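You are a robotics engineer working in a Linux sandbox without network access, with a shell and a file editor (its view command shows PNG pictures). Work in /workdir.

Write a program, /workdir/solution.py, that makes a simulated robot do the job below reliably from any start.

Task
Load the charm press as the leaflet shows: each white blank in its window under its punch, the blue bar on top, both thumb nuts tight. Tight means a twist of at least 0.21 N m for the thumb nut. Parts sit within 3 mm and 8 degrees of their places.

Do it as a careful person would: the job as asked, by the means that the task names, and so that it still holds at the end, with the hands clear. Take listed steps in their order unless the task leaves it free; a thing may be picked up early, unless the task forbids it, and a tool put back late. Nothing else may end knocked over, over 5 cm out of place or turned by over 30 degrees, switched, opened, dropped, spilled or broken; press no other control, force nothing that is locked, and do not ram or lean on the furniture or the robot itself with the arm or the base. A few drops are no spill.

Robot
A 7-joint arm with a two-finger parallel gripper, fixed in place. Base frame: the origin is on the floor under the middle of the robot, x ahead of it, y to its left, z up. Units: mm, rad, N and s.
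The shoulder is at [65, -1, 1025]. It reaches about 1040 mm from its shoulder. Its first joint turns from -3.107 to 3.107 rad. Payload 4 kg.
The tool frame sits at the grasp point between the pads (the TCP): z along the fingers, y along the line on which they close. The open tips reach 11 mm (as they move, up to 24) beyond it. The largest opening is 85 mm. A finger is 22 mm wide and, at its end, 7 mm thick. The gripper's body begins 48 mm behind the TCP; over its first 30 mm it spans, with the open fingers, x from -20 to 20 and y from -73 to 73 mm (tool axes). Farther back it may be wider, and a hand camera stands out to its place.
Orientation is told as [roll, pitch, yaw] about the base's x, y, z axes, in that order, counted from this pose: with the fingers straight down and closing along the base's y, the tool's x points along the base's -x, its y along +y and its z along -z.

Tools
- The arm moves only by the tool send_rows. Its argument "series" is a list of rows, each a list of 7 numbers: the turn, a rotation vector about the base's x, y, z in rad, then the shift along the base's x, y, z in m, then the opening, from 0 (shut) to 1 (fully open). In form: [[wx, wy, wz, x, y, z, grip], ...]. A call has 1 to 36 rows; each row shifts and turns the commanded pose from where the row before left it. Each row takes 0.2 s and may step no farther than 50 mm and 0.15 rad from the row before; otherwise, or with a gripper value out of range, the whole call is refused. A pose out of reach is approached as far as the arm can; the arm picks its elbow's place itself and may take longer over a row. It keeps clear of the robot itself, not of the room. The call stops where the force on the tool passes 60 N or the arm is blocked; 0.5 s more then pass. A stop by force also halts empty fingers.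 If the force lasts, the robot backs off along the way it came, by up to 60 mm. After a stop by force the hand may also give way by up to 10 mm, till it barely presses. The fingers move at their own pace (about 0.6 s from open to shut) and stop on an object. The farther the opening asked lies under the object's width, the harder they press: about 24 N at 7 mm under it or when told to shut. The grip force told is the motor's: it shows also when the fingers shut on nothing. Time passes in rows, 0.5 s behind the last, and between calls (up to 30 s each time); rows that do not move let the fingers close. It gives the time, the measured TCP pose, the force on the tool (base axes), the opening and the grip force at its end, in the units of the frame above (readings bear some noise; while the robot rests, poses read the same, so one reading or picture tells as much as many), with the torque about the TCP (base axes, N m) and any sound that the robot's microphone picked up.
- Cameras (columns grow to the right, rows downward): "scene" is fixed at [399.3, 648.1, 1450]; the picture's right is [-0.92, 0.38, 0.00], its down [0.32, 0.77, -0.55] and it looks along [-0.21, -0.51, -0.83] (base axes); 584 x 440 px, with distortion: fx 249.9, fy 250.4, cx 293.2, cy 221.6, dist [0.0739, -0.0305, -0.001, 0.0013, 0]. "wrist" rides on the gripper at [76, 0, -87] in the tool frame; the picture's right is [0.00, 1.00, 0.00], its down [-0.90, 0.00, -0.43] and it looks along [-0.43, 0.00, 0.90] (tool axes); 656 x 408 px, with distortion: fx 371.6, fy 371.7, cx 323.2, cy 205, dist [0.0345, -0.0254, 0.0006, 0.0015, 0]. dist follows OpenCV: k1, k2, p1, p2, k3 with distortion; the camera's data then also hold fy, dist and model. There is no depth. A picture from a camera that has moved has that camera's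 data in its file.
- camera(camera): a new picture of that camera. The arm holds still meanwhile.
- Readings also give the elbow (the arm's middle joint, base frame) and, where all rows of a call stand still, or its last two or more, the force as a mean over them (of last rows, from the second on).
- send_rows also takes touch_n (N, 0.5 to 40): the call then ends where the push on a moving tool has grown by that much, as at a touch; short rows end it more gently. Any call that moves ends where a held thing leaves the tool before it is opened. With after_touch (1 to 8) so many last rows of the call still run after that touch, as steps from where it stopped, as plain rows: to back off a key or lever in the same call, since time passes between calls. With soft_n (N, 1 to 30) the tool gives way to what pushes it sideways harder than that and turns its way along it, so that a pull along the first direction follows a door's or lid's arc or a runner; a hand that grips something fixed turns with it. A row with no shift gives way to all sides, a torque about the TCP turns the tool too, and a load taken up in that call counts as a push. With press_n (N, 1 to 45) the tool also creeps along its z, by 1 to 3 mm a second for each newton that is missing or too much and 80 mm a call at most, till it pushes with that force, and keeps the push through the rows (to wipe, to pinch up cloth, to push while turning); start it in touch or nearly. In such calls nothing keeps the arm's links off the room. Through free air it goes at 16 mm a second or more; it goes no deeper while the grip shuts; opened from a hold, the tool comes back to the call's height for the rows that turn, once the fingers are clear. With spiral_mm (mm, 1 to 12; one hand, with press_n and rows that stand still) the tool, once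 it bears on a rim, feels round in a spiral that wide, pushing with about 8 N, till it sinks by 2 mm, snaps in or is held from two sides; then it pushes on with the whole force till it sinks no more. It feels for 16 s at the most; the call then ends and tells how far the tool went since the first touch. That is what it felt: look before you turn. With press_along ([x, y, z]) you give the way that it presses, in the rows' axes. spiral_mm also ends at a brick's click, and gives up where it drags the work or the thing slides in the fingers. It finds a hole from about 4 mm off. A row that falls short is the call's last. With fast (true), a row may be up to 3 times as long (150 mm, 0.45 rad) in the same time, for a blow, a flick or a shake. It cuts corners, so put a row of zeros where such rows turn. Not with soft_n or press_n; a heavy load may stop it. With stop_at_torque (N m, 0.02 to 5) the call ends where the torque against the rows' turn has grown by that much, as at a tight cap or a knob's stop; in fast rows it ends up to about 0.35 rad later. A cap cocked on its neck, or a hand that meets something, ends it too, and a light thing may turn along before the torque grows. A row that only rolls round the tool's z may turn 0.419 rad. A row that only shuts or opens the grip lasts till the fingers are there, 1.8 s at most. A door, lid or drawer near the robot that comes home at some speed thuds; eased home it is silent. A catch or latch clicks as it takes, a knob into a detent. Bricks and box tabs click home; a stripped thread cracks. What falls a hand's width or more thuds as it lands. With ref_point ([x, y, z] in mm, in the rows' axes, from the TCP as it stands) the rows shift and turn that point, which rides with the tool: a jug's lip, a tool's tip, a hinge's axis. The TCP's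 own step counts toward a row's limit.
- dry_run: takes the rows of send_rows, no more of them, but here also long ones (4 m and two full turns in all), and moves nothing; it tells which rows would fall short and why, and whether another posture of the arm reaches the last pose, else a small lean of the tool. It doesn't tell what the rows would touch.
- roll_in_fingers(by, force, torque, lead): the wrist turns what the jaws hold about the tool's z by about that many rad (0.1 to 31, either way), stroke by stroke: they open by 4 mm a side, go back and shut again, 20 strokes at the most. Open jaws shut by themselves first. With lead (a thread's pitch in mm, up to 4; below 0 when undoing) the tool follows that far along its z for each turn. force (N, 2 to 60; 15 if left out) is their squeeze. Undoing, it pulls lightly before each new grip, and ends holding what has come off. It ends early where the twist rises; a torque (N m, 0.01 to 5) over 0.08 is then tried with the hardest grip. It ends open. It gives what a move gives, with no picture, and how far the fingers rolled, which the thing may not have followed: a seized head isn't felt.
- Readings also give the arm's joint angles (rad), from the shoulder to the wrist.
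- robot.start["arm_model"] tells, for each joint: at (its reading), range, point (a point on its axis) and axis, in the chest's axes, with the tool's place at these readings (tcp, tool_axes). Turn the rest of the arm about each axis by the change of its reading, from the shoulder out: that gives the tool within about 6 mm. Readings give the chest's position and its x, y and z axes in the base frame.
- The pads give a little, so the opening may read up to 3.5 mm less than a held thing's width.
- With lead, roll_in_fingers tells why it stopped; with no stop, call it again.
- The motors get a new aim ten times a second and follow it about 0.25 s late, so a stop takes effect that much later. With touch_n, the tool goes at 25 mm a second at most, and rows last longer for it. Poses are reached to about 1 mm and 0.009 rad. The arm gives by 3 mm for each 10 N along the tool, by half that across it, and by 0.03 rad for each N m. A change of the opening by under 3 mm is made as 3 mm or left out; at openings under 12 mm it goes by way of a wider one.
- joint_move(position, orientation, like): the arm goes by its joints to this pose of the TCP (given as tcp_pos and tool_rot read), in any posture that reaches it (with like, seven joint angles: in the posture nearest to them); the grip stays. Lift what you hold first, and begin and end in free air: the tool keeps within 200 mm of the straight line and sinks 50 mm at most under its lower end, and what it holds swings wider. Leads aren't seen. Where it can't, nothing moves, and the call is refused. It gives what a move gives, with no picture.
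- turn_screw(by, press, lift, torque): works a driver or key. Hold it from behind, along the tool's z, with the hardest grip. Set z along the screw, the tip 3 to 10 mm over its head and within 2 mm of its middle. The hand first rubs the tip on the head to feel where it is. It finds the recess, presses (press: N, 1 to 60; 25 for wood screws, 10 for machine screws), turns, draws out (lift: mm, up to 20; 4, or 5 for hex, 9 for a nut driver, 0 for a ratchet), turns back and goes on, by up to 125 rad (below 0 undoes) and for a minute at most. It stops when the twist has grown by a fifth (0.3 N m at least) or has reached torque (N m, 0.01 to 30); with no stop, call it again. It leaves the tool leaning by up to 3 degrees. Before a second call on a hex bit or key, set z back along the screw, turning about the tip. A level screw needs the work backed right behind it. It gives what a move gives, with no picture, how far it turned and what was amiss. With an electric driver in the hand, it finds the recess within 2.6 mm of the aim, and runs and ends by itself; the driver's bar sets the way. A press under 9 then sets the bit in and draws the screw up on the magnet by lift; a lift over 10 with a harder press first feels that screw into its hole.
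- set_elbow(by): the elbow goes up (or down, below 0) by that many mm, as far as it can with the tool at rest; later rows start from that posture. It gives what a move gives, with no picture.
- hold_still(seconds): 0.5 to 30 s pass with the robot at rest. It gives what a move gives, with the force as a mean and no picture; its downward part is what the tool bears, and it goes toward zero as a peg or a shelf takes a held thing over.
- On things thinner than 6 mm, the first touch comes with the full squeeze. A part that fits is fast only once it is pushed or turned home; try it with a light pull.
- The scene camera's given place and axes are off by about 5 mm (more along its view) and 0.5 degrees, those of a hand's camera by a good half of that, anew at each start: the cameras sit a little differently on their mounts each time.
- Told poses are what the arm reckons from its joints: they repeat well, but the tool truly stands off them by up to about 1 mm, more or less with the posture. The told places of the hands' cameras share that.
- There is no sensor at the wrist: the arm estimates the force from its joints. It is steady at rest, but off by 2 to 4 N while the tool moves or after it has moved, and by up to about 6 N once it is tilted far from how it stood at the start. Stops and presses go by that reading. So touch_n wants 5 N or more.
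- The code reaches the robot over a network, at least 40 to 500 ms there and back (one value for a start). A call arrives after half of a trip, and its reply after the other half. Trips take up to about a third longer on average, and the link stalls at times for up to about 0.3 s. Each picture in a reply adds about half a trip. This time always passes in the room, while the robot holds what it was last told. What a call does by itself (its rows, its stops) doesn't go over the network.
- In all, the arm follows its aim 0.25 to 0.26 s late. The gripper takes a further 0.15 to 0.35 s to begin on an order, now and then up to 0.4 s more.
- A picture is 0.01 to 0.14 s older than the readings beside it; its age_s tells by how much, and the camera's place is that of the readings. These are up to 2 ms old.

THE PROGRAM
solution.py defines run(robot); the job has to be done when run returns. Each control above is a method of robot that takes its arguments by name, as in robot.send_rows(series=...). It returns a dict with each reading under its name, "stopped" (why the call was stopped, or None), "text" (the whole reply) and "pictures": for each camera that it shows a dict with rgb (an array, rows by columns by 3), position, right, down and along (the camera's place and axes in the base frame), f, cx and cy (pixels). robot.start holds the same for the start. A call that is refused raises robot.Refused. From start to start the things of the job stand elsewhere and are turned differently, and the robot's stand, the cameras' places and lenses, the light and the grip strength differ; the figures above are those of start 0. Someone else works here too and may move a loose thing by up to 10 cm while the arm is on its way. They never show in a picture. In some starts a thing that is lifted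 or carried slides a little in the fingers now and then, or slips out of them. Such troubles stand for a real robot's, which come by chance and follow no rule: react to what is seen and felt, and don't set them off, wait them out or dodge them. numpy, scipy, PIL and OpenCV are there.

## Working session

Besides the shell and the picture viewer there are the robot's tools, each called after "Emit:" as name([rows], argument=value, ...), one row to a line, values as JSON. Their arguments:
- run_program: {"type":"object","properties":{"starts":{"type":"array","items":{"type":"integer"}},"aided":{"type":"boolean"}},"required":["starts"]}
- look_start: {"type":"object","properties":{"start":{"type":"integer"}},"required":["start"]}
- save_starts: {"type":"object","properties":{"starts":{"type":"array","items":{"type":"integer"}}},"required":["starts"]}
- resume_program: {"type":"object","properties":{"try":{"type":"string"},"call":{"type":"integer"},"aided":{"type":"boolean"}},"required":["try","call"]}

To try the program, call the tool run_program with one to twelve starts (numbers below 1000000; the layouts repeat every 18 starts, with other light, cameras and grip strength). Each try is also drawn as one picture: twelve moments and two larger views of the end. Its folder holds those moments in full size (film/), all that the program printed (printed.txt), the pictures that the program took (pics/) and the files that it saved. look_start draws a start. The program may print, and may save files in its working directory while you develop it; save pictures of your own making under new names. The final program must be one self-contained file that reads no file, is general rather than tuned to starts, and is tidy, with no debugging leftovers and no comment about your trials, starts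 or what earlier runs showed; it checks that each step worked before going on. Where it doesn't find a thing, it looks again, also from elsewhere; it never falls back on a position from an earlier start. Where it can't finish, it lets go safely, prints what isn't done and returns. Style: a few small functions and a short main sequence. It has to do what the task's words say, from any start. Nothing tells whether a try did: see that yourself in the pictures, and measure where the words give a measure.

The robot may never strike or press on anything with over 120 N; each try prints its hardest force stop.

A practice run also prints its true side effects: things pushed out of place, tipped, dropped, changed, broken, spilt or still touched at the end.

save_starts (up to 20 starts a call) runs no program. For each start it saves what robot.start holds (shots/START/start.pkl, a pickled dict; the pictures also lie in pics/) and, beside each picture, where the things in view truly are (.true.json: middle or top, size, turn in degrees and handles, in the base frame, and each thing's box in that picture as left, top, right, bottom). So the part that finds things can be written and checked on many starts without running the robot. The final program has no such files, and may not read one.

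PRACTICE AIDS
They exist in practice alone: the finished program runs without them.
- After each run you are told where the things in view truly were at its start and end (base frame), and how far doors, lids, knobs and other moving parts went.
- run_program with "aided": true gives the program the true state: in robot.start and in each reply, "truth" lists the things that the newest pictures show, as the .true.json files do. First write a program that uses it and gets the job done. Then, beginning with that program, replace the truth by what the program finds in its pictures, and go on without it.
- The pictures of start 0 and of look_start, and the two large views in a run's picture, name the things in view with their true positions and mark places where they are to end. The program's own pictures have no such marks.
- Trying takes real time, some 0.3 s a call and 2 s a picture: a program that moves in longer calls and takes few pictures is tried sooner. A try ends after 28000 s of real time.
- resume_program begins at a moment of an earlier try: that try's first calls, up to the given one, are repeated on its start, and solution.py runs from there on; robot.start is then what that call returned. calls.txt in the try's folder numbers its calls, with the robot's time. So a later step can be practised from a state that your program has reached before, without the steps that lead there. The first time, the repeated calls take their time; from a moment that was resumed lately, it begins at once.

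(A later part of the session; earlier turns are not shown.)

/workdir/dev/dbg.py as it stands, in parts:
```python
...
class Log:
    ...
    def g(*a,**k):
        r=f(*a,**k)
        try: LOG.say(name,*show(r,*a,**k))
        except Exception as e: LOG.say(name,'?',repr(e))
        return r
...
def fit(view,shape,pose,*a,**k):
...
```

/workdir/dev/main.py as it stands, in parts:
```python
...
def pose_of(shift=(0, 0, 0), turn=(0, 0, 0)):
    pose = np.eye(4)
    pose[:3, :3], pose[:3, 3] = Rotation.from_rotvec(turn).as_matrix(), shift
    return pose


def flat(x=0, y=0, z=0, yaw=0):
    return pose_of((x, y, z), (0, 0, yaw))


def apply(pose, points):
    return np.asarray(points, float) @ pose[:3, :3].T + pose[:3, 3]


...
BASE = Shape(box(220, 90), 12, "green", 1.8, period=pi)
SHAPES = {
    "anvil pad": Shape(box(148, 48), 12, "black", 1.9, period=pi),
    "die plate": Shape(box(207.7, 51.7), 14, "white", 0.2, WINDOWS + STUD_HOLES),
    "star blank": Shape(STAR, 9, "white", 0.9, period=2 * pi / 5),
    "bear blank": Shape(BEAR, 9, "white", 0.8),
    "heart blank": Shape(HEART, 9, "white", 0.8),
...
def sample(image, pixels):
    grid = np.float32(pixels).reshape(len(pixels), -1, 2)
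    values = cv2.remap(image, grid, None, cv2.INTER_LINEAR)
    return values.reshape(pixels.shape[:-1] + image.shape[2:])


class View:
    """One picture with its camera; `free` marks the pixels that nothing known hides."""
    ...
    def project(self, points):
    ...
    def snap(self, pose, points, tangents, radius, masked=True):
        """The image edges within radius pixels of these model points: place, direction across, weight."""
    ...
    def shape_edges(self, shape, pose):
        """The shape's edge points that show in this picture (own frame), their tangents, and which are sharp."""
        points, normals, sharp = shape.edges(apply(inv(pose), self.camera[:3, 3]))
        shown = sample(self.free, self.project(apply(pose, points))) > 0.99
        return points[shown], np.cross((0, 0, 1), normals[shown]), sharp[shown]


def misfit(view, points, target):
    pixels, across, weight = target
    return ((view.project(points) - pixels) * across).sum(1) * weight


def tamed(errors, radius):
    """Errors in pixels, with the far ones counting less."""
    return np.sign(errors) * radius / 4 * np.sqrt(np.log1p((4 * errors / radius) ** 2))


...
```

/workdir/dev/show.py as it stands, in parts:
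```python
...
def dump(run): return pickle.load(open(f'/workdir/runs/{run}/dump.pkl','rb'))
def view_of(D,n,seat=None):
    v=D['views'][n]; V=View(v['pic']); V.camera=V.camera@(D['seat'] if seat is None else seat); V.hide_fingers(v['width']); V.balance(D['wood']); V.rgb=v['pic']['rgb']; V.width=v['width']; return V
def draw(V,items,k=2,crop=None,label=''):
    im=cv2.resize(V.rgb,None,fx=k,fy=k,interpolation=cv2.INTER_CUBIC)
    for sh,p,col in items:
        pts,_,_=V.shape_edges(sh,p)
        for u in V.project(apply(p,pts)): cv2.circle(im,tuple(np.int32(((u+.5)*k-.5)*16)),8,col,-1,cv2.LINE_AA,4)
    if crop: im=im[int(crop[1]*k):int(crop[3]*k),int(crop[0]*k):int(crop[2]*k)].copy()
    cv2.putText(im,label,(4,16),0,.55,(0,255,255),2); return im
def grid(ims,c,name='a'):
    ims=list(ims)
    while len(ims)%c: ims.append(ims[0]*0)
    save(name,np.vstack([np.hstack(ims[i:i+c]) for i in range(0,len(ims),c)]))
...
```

```bash
cd /workdir/dev && export OMP_NUM_THREADS=1 && cat > l1.py <<'EOF'
import sys; sys.argv=['x']
exec(open('show.py').read().split("if __name__")[0])
best=[]
for run,c,yaw in (('018_start46',(789,59,868),-91),('018_start42',(822,208,868),-85),('018_start44',(835,138,868),-94)):
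    D=dump(run)
    for n in D['views']:
        v=D['views'][n]; V=View(v['pic']); u=V.project(np.array([c],float))[0]; d=(np.array(c)-V.camera[:3,3]); z=d@V.camera[:3,2]
        if z>100 and 100<u[0]<556 and 40<u[1]<300: best.append((round(z),run,n,u.round()))
print(best[:20])
import glob
im=cv2.imread(glob.glob('/workdir/runs/002_start1/pics/*wrist.png')[0]); print(sorted(glob.glob('/workdir/runs/00[12]*/pics/*.png')))
EOF
python3 l1.py | cut -c1-1500; ls -la ../pics ../shots | head -30
```

```text
[(820, '018_start46', 0, array([180., 182.])), (707, '018_start42', 0, array([183., 112.])), (992, '018_start44', 0, array([306., 161.]))]
['/workdir/runs/002_start1/pics/000_scene.png', '/workdir/runs/002_start1/pics/000_wrist.png']
../pics:
total 11468
drwxr-xr-x 2 agent agent    4096 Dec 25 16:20 .
drwxr-xr-x 7 agent agent    4096 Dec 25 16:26 ..
-rw-r--r-- 1 agent agent 1243248 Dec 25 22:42 a.png
-rw-r--r-- 1 agent agent 2282155 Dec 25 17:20 b.png
-rw-r--r-- 1 agent agent 1488911 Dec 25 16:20 c.png
-rw-r--r-- 1 agent agent 2269190 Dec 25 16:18 m0.png
-rw-r--r-- 1 agent agent 2238995 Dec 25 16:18 m1.png
-rw-r--r-- 1 agent agent 2196203 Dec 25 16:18 m2.png

../shots:
total 80
drwxr-xr-x 20 agent agent 4096 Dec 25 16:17 .
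drwxr-xr-x  7 agent agent 4096 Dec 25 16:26 ..
drwxr-xr-x  3 agent agent 4096 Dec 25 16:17 0
drwxr-xr-x  3 agent agent 4096 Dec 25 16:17 1
drwxr-xr-x  3 agent agent 4096 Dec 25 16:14 10
drwxr-xr-x  3 agent agent 4096 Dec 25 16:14 11
drwxr-xr-x  3 agent agent 4096 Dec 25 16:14 12
drwxr-xr-x  3 agent agent 4096 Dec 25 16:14 13
drwxr-xr-x  3 agent agent 4096 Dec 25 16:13 14
drwxr-xr-x  3 agent agent 4096 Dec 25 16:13 15
drwxr-xr-x  3 agent agent 4096 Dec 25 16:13 16
drwxr-xr-x  3 agent agent 4096 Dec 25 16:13 17
drwxr-xr-x  3 agent agent 4096 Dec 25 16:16 2
drwxr-xr-x  3 agent agent 4096 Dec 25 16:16 3
drwxr-xr-x  3 agent agent 4096 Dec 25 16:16 4
drwxr-xr-x  3 agent agent 4096 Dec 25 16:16 5
drwxr-xr-x  3 agent agent 4096 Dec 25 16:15 6
```

View /workdir/pics/c.png

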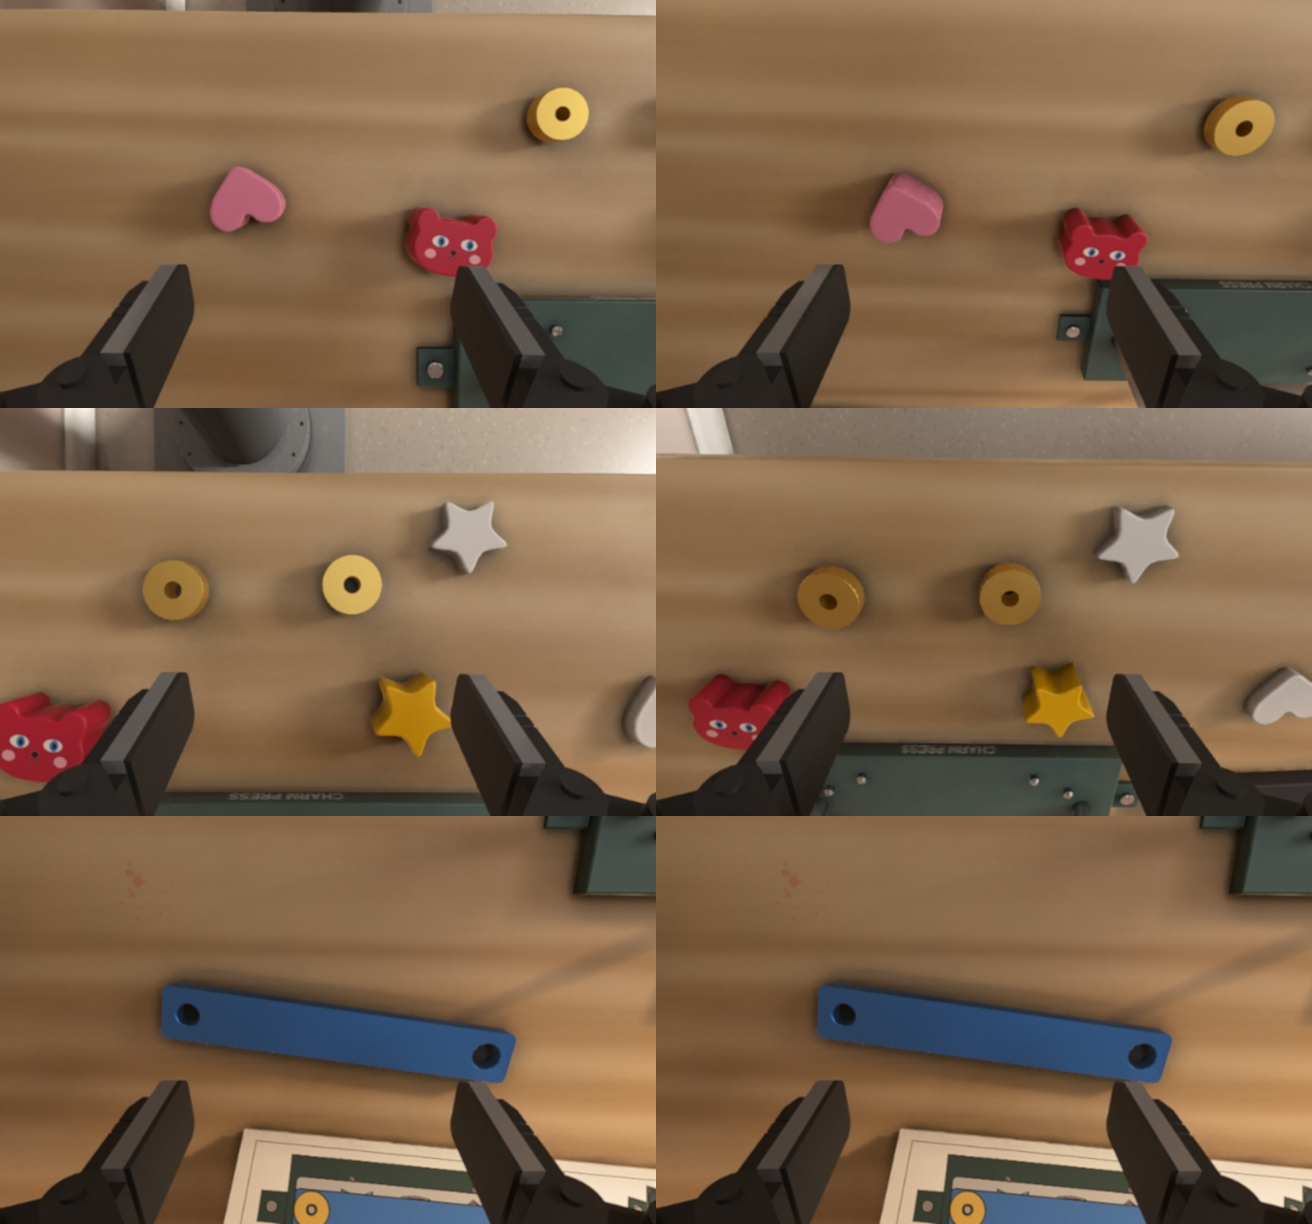

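```bash
cd /workdir && ls -d runs/00[0-4]* ; ls runs/00[34]*/pics/*.png | head -20 | tr '\n' ' '; ls runs/002_start1; cat runs/002_start1/solution.py | head -40
```

```text
runs/002_start1
runs/003_start15
runs/004_start15
runs/003_start15/pics/000_scene.png runs/003_start15/pics/000_wrist.png runs/003_start15/pics/002_wrist.png runs/003_start15/pics/004_wrist.png runs/003_start15/pics/007_wrist.png runs/003_start15/pics/009_wrist.png runs/003_start15/pics/011_wrist.png runs/003_start15/pics/014_wrist.png runs/003_start15/pics/016_wrist.png runs/003_start15/pics/018_wrist.png runs/003_start15/pics/021_wrist.png runs/003_start15/pics/023_wrist.png runs/003_start15/pics/025_wrist.png runs/003_start15/pics/028_wrist.png runs/003_start15/pics/030_wrist.png runs/003_start15/pics/032_wrist.png runs/003_start15/pics/035_wrist.png runs/003_start15/pics/037_wrist.png runs/004_start15/pics/000_scene.png runs/004_start15/pics/000_wrist.png picscat: runs/002_start1/solution.py: No such file or directory
```

```bash
cd /workdir && python3 - <<'EOF'
import cv2,glob,numpy as np
fs=sorted(glob.glob('runs/003_start15/pics/*wrist.png'))[1:]+sorted(glob.glob('runs/004_start15/pics/*wrist.png'))[1:]
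ims=[]
for f in fs[:30]:
    im=cv2.resize(cv2.imread(f),(164,102)); cv2.putText(im,f[7]+':'+f.split('/')[-1][:3],(2,12),0,.4,(0,255,255),1); ims.append(im)
while len(ims)%6: ims.append(ims[0]*0)
cv2.imwrite('pics/a.png',np.vstack([np.hstack(ims[i:i+6]) for i in range(0,len(ims),6)]))
EOF
```

```text
(no output)
```

View /workdir/pics/a.png

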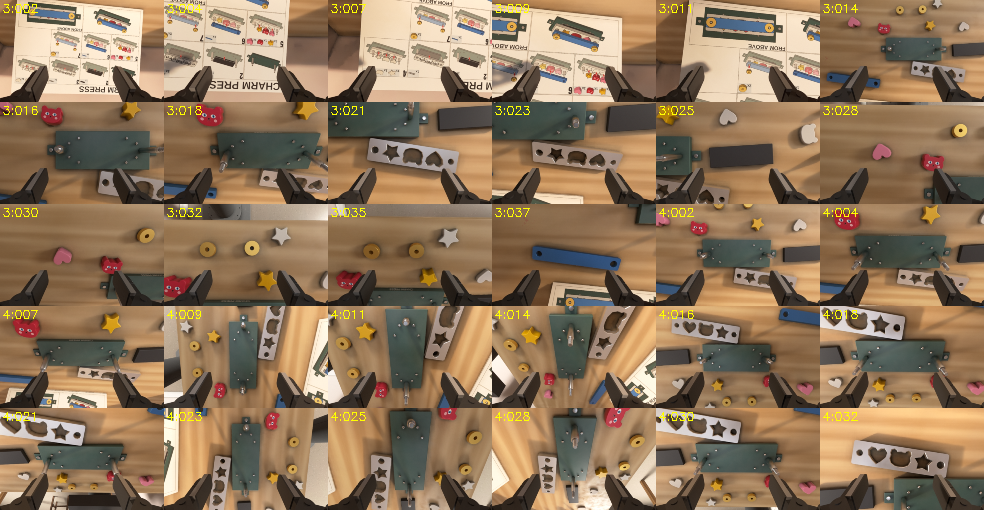

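```bash
cd /workdir && python3 - <<'EOF'
import cv2,numpy as np
I=[cv2.imread(f'runs/003_start15/pics/{n}_wrist.png')[::-1,::-1] for n in ('004','007','009','011')]
cv2.imwrite('pics/a.png',np.vstack([np.hstack(I[:2]),np.hstack(I[2:])]))
EOF
```

```text
(no output)
```

View /workdir/pics/a.png

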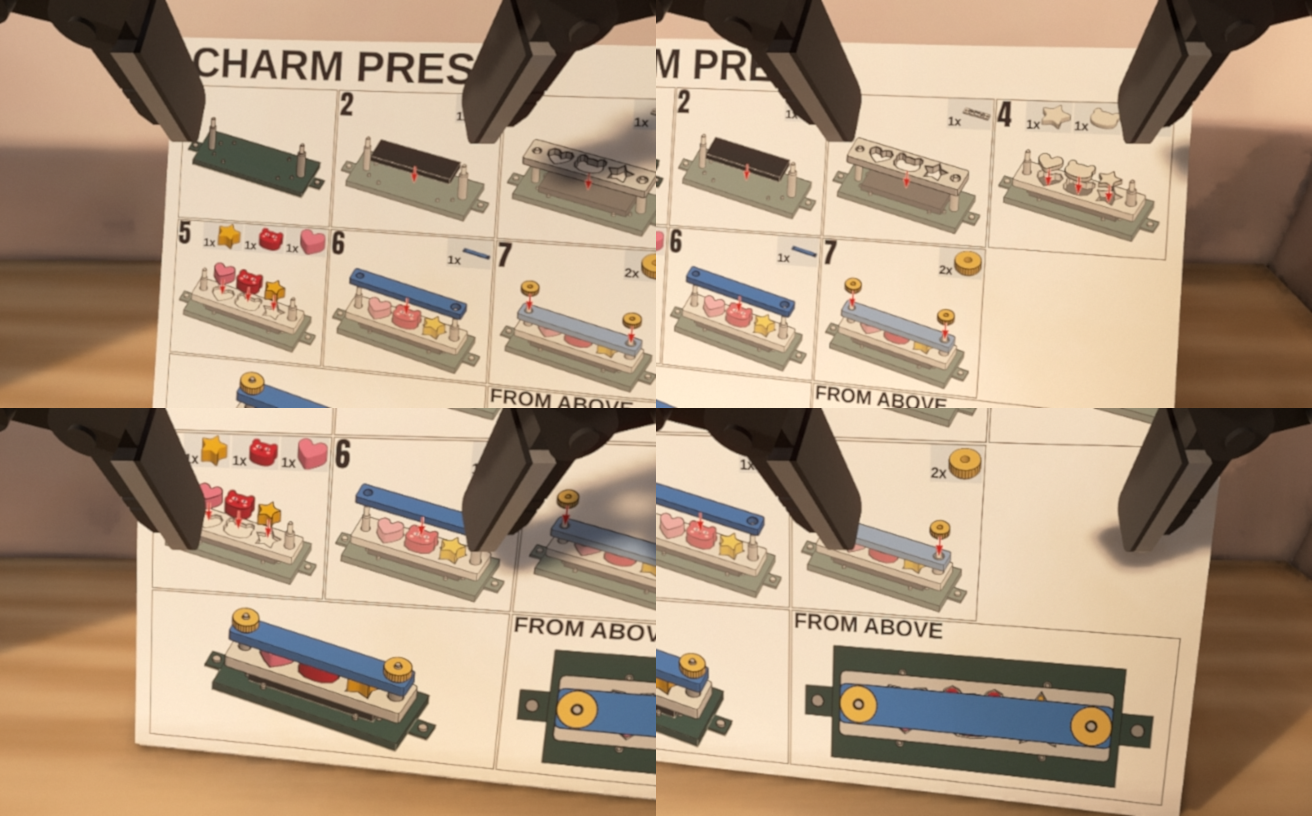

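```bash
cd /workdir/dev && export OMP_NUM_THREADS=1 && cat > l2.py <<'EOF'
import sys,collections; sys.argv=['x']
exec(open('show.py').read().split("if __name__")[0])
def cross(view,shape,pose):
    points,tangents,_=view.shape_edges(shape,pose)
    pixels,across,weight=view.snap(pose,points,tangents,2)
    shown=weight*np.exp(-(misfit(view,apply(pose,points),(pixels,across,1))/1.3)**2)
    w=tangents[:,1]**2
    return (w@shown+1)/(w.sum()+2),w.sum()
G=collections.defaultdict(list);B=collections.defaultdict(list)
for run in sorted(glob.glob('/workdir/runs/01[58]_*')):
    D=dump(run.split('/')[-1])
    for f in D['fits']:
        if f[1]=='__init__' and SHAPES[f[2][0]].long:
            V=view_of(D,f[0]); sh=SHAPES[f[2][0]]; c=cross(V,sh,f[4]); G[f[2][0]].append((round(c[0],2),round(c[1])))
            for d in (-50,-25,-10,10,25,50):
                p,s=fit(V,sh,f[4]@flat(d),(2,2,.5,.01,0,.1),(10,6,4,3,2,2))
                if norm(p[:3,3]-f[4][:3,3])>2: B[f[2][0]].append((round(cross(V,sh,p)[0],2),round(s,2),d))
for k in G: print(k,[(float(a),int(b)) for a,b in sorted(G[k])[:7]],'\n   bad',[(float(a),b,c) for a,b,c in sorted(B[k])[::-1][:7]],np.median([b[0] for b in B[k]]))
EOF
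python3 l2.py | head -20
```

```text
anvil pad [(0.03, 32), (0.19, 32), (0.31, 32), (0.47, 32), (0.5, 0), (0.5, 32), (0.51, 32)] 
   bad [(0.5, 0.6, 50), (0.5, 0.58, 50), (0.24, 0.65, -10), (0.24, 0.63, -10), (0.2, 0.56, 50), (0.09, 0.72, 50), (0.09, 0.48, -50)] 0.04
die plate [(0.61, 98), (0.62, 98), (0.62, 101), (0.63, 114), (0.63, 114), (0.65, 113), (0.66, 98)] 
   bad [(0.25, 0.39, -10), (0.25, 0.38, -10), (0.24, 0.4, -10), (0.24, 0.38, -10), (0.23, 0.38, -10), (0.23, 0.37, 10), (0.22, 0.39, -10)] 0.12
clamp bar [(0.43, 34), (0.45, 34), (0.47, 34), (0.5, 34), (0.5, 34), (0.5, 34), (0.51, 34)] 
   bad [(0.56, 0.73, 25), (0.5, 0.87, -50), (0.5, 0.86, 50), (0.5, 0.86, 50), (0.5, 0.85, -50), (0.5, 0.85, -50), (0.5, 0.85, -50)] 0.13
```

```bash
cd /workdir/dev && export OMP_NUM_THREADS=1 && cat > l2.py <<'EOF'
import sys,collections; sys.argv=['x']
exec(open('show.py').read().split("if __name__")[0])
def cross(view,shape,pose):
    points,tangents,sharp=view.shape_edges(shape,pose)
    pixels,across,weight=view.snap(pose,points,tangents,2)
    shown=weight*np.exp(-(misfit(view,apply(pose,points),(pixels,across,1))/1.3)**2)
    w=tangents[:,1]**2*sharp
    votes=view.votes(shape.colour); normals=np.cross(tangents,(0,0,1))
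    inner,outer=(sample(votes,view.project(apply(pose,points+normals*way))) for way in (-4,4))
    return (w@shown+1)/(w.sum()+2),w.sum(),(w@(inner-outer).ravel()/2+1)/(w.sum()+2)
G=collections.defaultdict(list);B=collections.defaultdict(list)
for run in sorted(glob.glob('/workdir/runs/01[458]_*')):
    D=dump(run.split('/')[-1])
    for f in D['fits']:
        if f[1]=='__init__' and SHAPES[f[2][0]].long:
            V=view_of(D,f[0]); sh=SHAPES[f[2][0]]; c=cross(V,sh,f[4]); G[f[2][0]].append((round(float(c[0]),2),round(c[1]),round(float(c[2]),2),run[-2:]+':%d'%f[0]))
            for d in (-50,-25,-10,10,25,50):
                p,s=fit(V,sh,f[4]@flat(d),(2,2,.5,.01,0,.1),(10,6,4,3,2,2)); c=cross(V,sh,p)
                if norm(p[:3,3]-f[4][:3,3])>2 and c[1]>8: B[f[2][0]].append((round(float(c[0]),2),round(float(c[2]),2),d))
for k in G: print(k,sorted(G[k])[:6],'\n  col',sorted(g[2] for g in G[k])[:8],'\n   bad',sorted(B[k])[::-1][:7],sorted(b[1] for b in B[k])[::-1][:8])
EOF
python3 l2.py | head -20
```

```text
anvil pad [(0.06, 16, 0.06, '45:28'), (0.06, 16, 0.06, '51:28'), (0.16, 16, 0.06, '36:29'), (0.35, 16, 0.94, '38:28'), (0.5, 0, 0.5, '42:28'), (0.82, 16, 0.94, '22:28')] 
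  col [0.06, 0.06, 0.06, 0.5, 0.94, 0.94, 0.94, 0.94] 
   bad [(0.43, 0.94, -10), (0.14, 0.04, 50), (0.12, 0.06, 10), (0.1, 0.06, 10), (0.09, 0.06, 25), (0.09, 0.06, 10), (0.09, 0.05, -10)] [0.94, 0.5, 0.5, 0.5, 0.5, 0.5, 0.5, 0.41]
die plate [(0.63, 96, 0.77, '42:52'), (0.66, 96, 0.69, '35:52'), (0.67, 97, 0.89, '46:61'), (0.68, 90, 0.76, '39:52'), (0.68, 94, 0.87, '27:64'), (0.69, 81, 0.98, '33:52')] 
  col [0.53, 0.69, 0.69, 0.76, 0.77, 0.87, 0.87, 0.89] 
   bad [(0.25, -0.01, -10), (0.25, -0.27, -10), (0.24, 0.06, -50), (0.24, -0.24, -10), (0.24, -0.28, -10), (0.23, -0.21, -10), (0.23, -0.25, 10)] [0.37, 0.36, 0.35, 0.35, 0.34, 0.34, 0.33, 0.33]
clamp bar [(0.31, 23, 0.96, '22:247'), (0.33, 23, 0.96, '27:242'), (0.33, 23, 0.96, '35:223'), (0.36, 23, 0.96, '52:222'), (0.38, 23, 0.96, '36:223'), (0.39, 23, 0.96, '33:221')] 
  col [0.44, 0.72, 0.96, 0.96, 0.96, 0.96, 0.96, 0.96] 
   bad [(0.44, -0.68, -10), (0.4, 0.56, 25), (0.36, -0.61, -10), (0.31, 0.74, -25), (0.27, -0.21, 10), (0.25, -0.37, -10), (0.24, -0.2, 10)] [0.74, 0.56, 0.35, 0.28, 0.26, 0.24, 0.24, 0.24]
```

```bash
cd /workdir/dev && export OMP_NUM_THREADS=1 && cat > l3.py <<'EOF'
import sys; A=sys.argv[1:]; sys.argv=['x']
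exec(open('show.py').read().split("if __name__")[0])
ims=[]
for a in A:
    run,n=a.split(':'); n=int(n); D=dump(glob.glob(f'/workdir/runs/{run}')[0].split('/')[-1]); V=view_of(D,n)
    ims.append(draw(V,[(SHAPES.get(f[2][0],BASE),f[4],(0,255,0)) for f in D['fits'] if f[0]==n and f[2]],.75,None,a))
grid(ims,2)
EOF
python3 l3.py 018_start45:28 015_start36:29 015_start38:28 018_start42:28; grep -n "anvil pad" ../runs/018_start45/log.txt ../runs/015_start36/log.txt | cut -c1-200 | head -20
```

```text
../runs/018_start45/log.txt:22:   # find_press [662.9 149.3 735.4  -0.   -0.  -90. ] [ 2.  -1.9 -4.3  0.2  0.3  0.1] [('clamp bar', 0.77, [738.0, 10.0]), ('bear blank', 0.71, [599.0, 509.0]), ('heart 
../runs/018_start45/log.txt:26:   # approach anvil pad 0.68 [632.7 396.1 735.4   0.    0.  176.1] hold [-31.   -0.   24.1   0.    0.    0. ] w 48.0 64.0 turn 0.00 lean [ 0. -0.  0.]
../runs/018_start45/log.txt:31:   # fit __init__ anvil pad [-0.9  0.  -0.5  0.   0.   0.2] 0.61
../runs/018_start45/log.txt:34:   # fit follow anvil pad [ 0.  0. -0. -0.  0. -0.] 0.69
../runs/018_start45/log.txt:39:   # fit follow anvil pad [ 0.  -0.1  0.   0.  -0.  -0. ] 0.41
../runs/018_start45/log.txt:40:   # SLID anvil pad [-3.7  0.  -0.1] [0.8 1.3 0.3] 0.68
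../runs/018_start45/log.txt:44:   # fit follow anvil pad [ 0.  0.  0.  0. -0.  0.] 0.54
../runs/018_start45/log.txt:48:   # insert anvil pad left 0.4 goal [ 0.8  0.  12.   0.   0.   0.1]
../runs/018_start45/log.txt:53:   # fit sits anvil pad [-0.7  0.2  0.   0.   0.   0.6] 0.69
../runs/018_start45/log.txt:57:   # stands_proud anvil pad 0.2 [-0.7  0.2 12.   0.   0.   0.6]
../runs/015_start36/log.txt:22:   # find_press [613.  199.4 734.5  -0.   -0.  -90.1] [ 1.4 -0.6 -3.5 -0.  -0.3  0.8] [('clamp bar', 0.81, [664.0, -38.0]), ('star punch', 0.75, [460.0, 77.0]), ('heart 
../runs/015_start36/log.txt:27:   # approach anvil pad 0.70 [574.1 516.9 734.5   0.    0.  169.7] hold [ 31.    0.   24.1   0.    0.  180. ] w 48.0 64.0 turn 3.14 lean [ 0. -0.  0.]
../runs/015_start36/log.txt:32:   # fit __init__ anvil pad [ 1.3 -0.1 -0.1  0.1 -0.   0.1] 0.75
../runs/015_start36/log.txt:35:   # fit follow anvil pad [ 0. -0. -0. -0.  0.  0.] 0.73
../runs/015_start36/log.txt:40:   # fit follow anvil pad [-0.1  0.1  0.  -0.  -0.  -0. ] 0.38
../runs/015_start36/log.txt:41:   # SLID anvil pad [-3.8 -0.1 -0. ] [ 1.2 -0.2 -0.1] 0.51
../runs/015_start36/log.txt:45:   # fit follow anvil pad [ 0.2  0.   0.  -0.  -0.  -0.1] 0.42
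../runs/015_start36/log.txt:49:   # insert anvil pad left 0.2 goal [ -0.4  -0.1  12.    0.    0.  180. ]
../runs/015_start36/log.txt:54:   # fit sits anvil pad [ 0.1 -0.1  0.   0.   0.   0.3] 0.67
../runs/015_start36/log.txt:58:   # stands_proud anvil pad -0.1 [  -0.1    0.1   12.    -0.    -0.  -179.7]
```

View /workdir/pics/a.png

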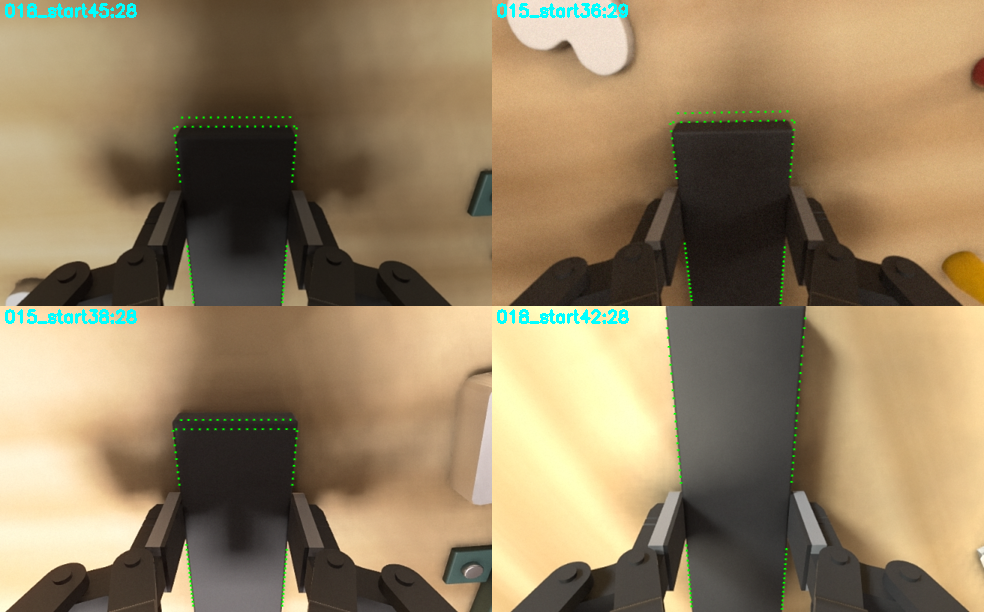

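```bash
cd /workdir/dev && export OMP_NUM_THREADS=1 && cat > l4.py <<'EOF'
import sys,collections; sys.argv=['x']
exec(open('show.py').read().split("if __name__")[0])
def fit2(view, shape, pose, slack=(5, 5, 0, 0, 0, 0.2), radii=(5, 3, 2, 2)):
    middle, values = flat(z=shape.height / 2), np.zeros(6)
    def moved(change):
        return pose @ middle @ pose_of(*np.split(change * slack, 2)) @ inv(middle)
    for radius in radii:
        points, tangents, sharp = view.shape_edges(shape, moved(values))
        if sharp.sum() < 20:
            return pose, 0.0
        used=sharp|(radius<=3); points,tangents=points[used],tangents[used]
        target = view.snap(moved(values), points, tangents, radius)
        values = least_squares(lambda v: np.r_[tamed(misfit(view, apply(moved(v), points), target), radius), v],
                               values, max_nfev=8).x
    error = misfit(view, apply(moved(values), points), (*target[:2], 1))
    return moved(values), float(np.mean(target[2] * np.exp(-(error / 1.3) ** 2)))
R=collections.defaultdict(list)
for run in sorted(glob.glob('/workdir/runs/01[58]_*')):
    D=dump(run.split('/')[-1])
    for f in D['fits']:
        if f[1]=='__init__':
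            V=view_of(D,f[0]); sh=SHAPES[f[2][0]]; slack=(2,2,.5,.01,0,.1) if sh.long else (2,2,0,0,0,.1); ra=(10,6,4,3,2,2)
            ax=V.tool[:3,0]
            multi=[fit(V,sh,flat(*ax*d)@f[3],slack,ra) for d in (-5,-2.5,0,2.5,5)]; multi2=[fit2(V,sh,flat(*ax*d)@f[3],slack,ra) for d in (-5,-2.5,0,2.5,5)]
            best=max(multi+multi2,key=lambda o:o[1])
            e=lambda o: round(float((o[0][:3,3]-best[0][:3,3])@ax),1)
            R[f[2][0]].append((run[-2:],[e(o) for o in multi],[e(o) for o in multi2],round(best[1],2),round(multi[2][1],2),round(multi2[2][1],2)))
for k,v in R.items():
    a=np.abs([r[1] for r in v]); b=np.abs([r[2] for r in v])
    print(k,'bad share old',(a>.8).mean(0).round(2),'new',(b>.8).mean(0).round(2))
    for r in v:
        if abs(r[1][2])>.8 or abs(r[2][2])>.8: print('    ',r)
EOF
time python3 l4.py | head -50
```

```text
anvil pad bad share old [0.84 0.21 0.21 0.89 0.89] new [0.84 0.21 0.11 0.26 0.79]
     ('36', [-0.0, -0.0, 3.9, 3.9, 7.6], [-0.0, -0.0, 0.0, 3.9, 7.6], 0.88, 0.75, 0.88)
     ('38', [-8.2, -3.2, -3.2, 0.0, 0.0], [-8.2, -3.2, -3.2, 0.0, 0.0], 0.7, 0.63, 0.63)
     ('45', [-0.0, 0.0, 4.1, 4.1, 4.1], [0.0, 0.0, 0.0, 5.3, 8.2], 0.66, 0.61, 0.66)
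     ('51', [-10.0, -7.5, -5.0, -2.5, 0.0], [-10.0, -7.5, -5.0, -2.5, 0.0], 0.37, 0.35, 0.35)
die plate bad share old [0.28 0.   0.   0.06 0.28] new [0.33 0.   0.   0.   0.28]
star blank bad share old [0.67 0.   0.   0.   0.89] new [0.83 0.06 0.   0.   0.56]
bear blank bad share old [0.5  0.   0.   0.   0.94] new [0.78 0.   0.   0.   0.33]
heart blank bad share old [0.33 0.   0.   0.06 1.  ] new [0.78 0.   0.   0.   0.56]
bear punch bad share old [0.06 0.   0.   0.   0.78] new [0.   0.   0.   0.   0.83]
star punch bad share old [0.22 0.   0.   0.   0.5 ] new [0.11 0.   0.   0.   0.5 ]
heart punch bad share old [0.   0.   0.   0.   0.72] new [0.   0.   0.   0.   0.33]
clamp bar bad share old [0.79 0.11 0.05 0.16 1.  ] new [0.58 0.47 0.37 0.26 1.  ]
     ('36', [-3.1, -1.0, -0.0, 0.0, 2.9], [-1.0, -1.0, -1.0, -0.0, 2.9], 0.71, 0.71, 0.68)
     ('40', [-1.1, 0.0, 0.0, 0.0, 2.9], [-1.1, -1.1, -1.1, 0.0, 2.9], 0.74, 0.74, 0.67)
     ('44', [-0.9, 0.0, 0.0, 0.0, 2.9], [-0.9, -0.9, -0.9, 0.0, 2.9], 0.78, 0.77, 0.75)
     ('45', [-6.3, -1.2, -1.1, 0.0, 3.2], [-1.2, -1.1, -1.2, -1.1, 3.2], 0.75, 0.71, 0.7)
     ('46', [-0.9, -0.0, -0.0, 0.0, 2.8], [-1.0, -0.9, -0.9, 0.0, 2.8], 0.81, 0.81, 0.73)
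     ('49', [-0.9, 0.0, 0.0, 0.0, 2.9], [-0.9, -0.9, -0.9, 0.0, 2.9], 0.71, 0.7, 0.67)
     ('50', [-6.2, -0.0, -0.0, 0.0, 2.9], [-0.9, -0.9, -0.9, 0.0, 2.9], 0.78, 0.78, 0.74)
thumb nut bad share old [0.19 0.   0.   0.   0.97] new [0.22 0.   0.   0.   0.69]
real	1m29.100s
user	1m28.812s
sys	0m0.274s
```

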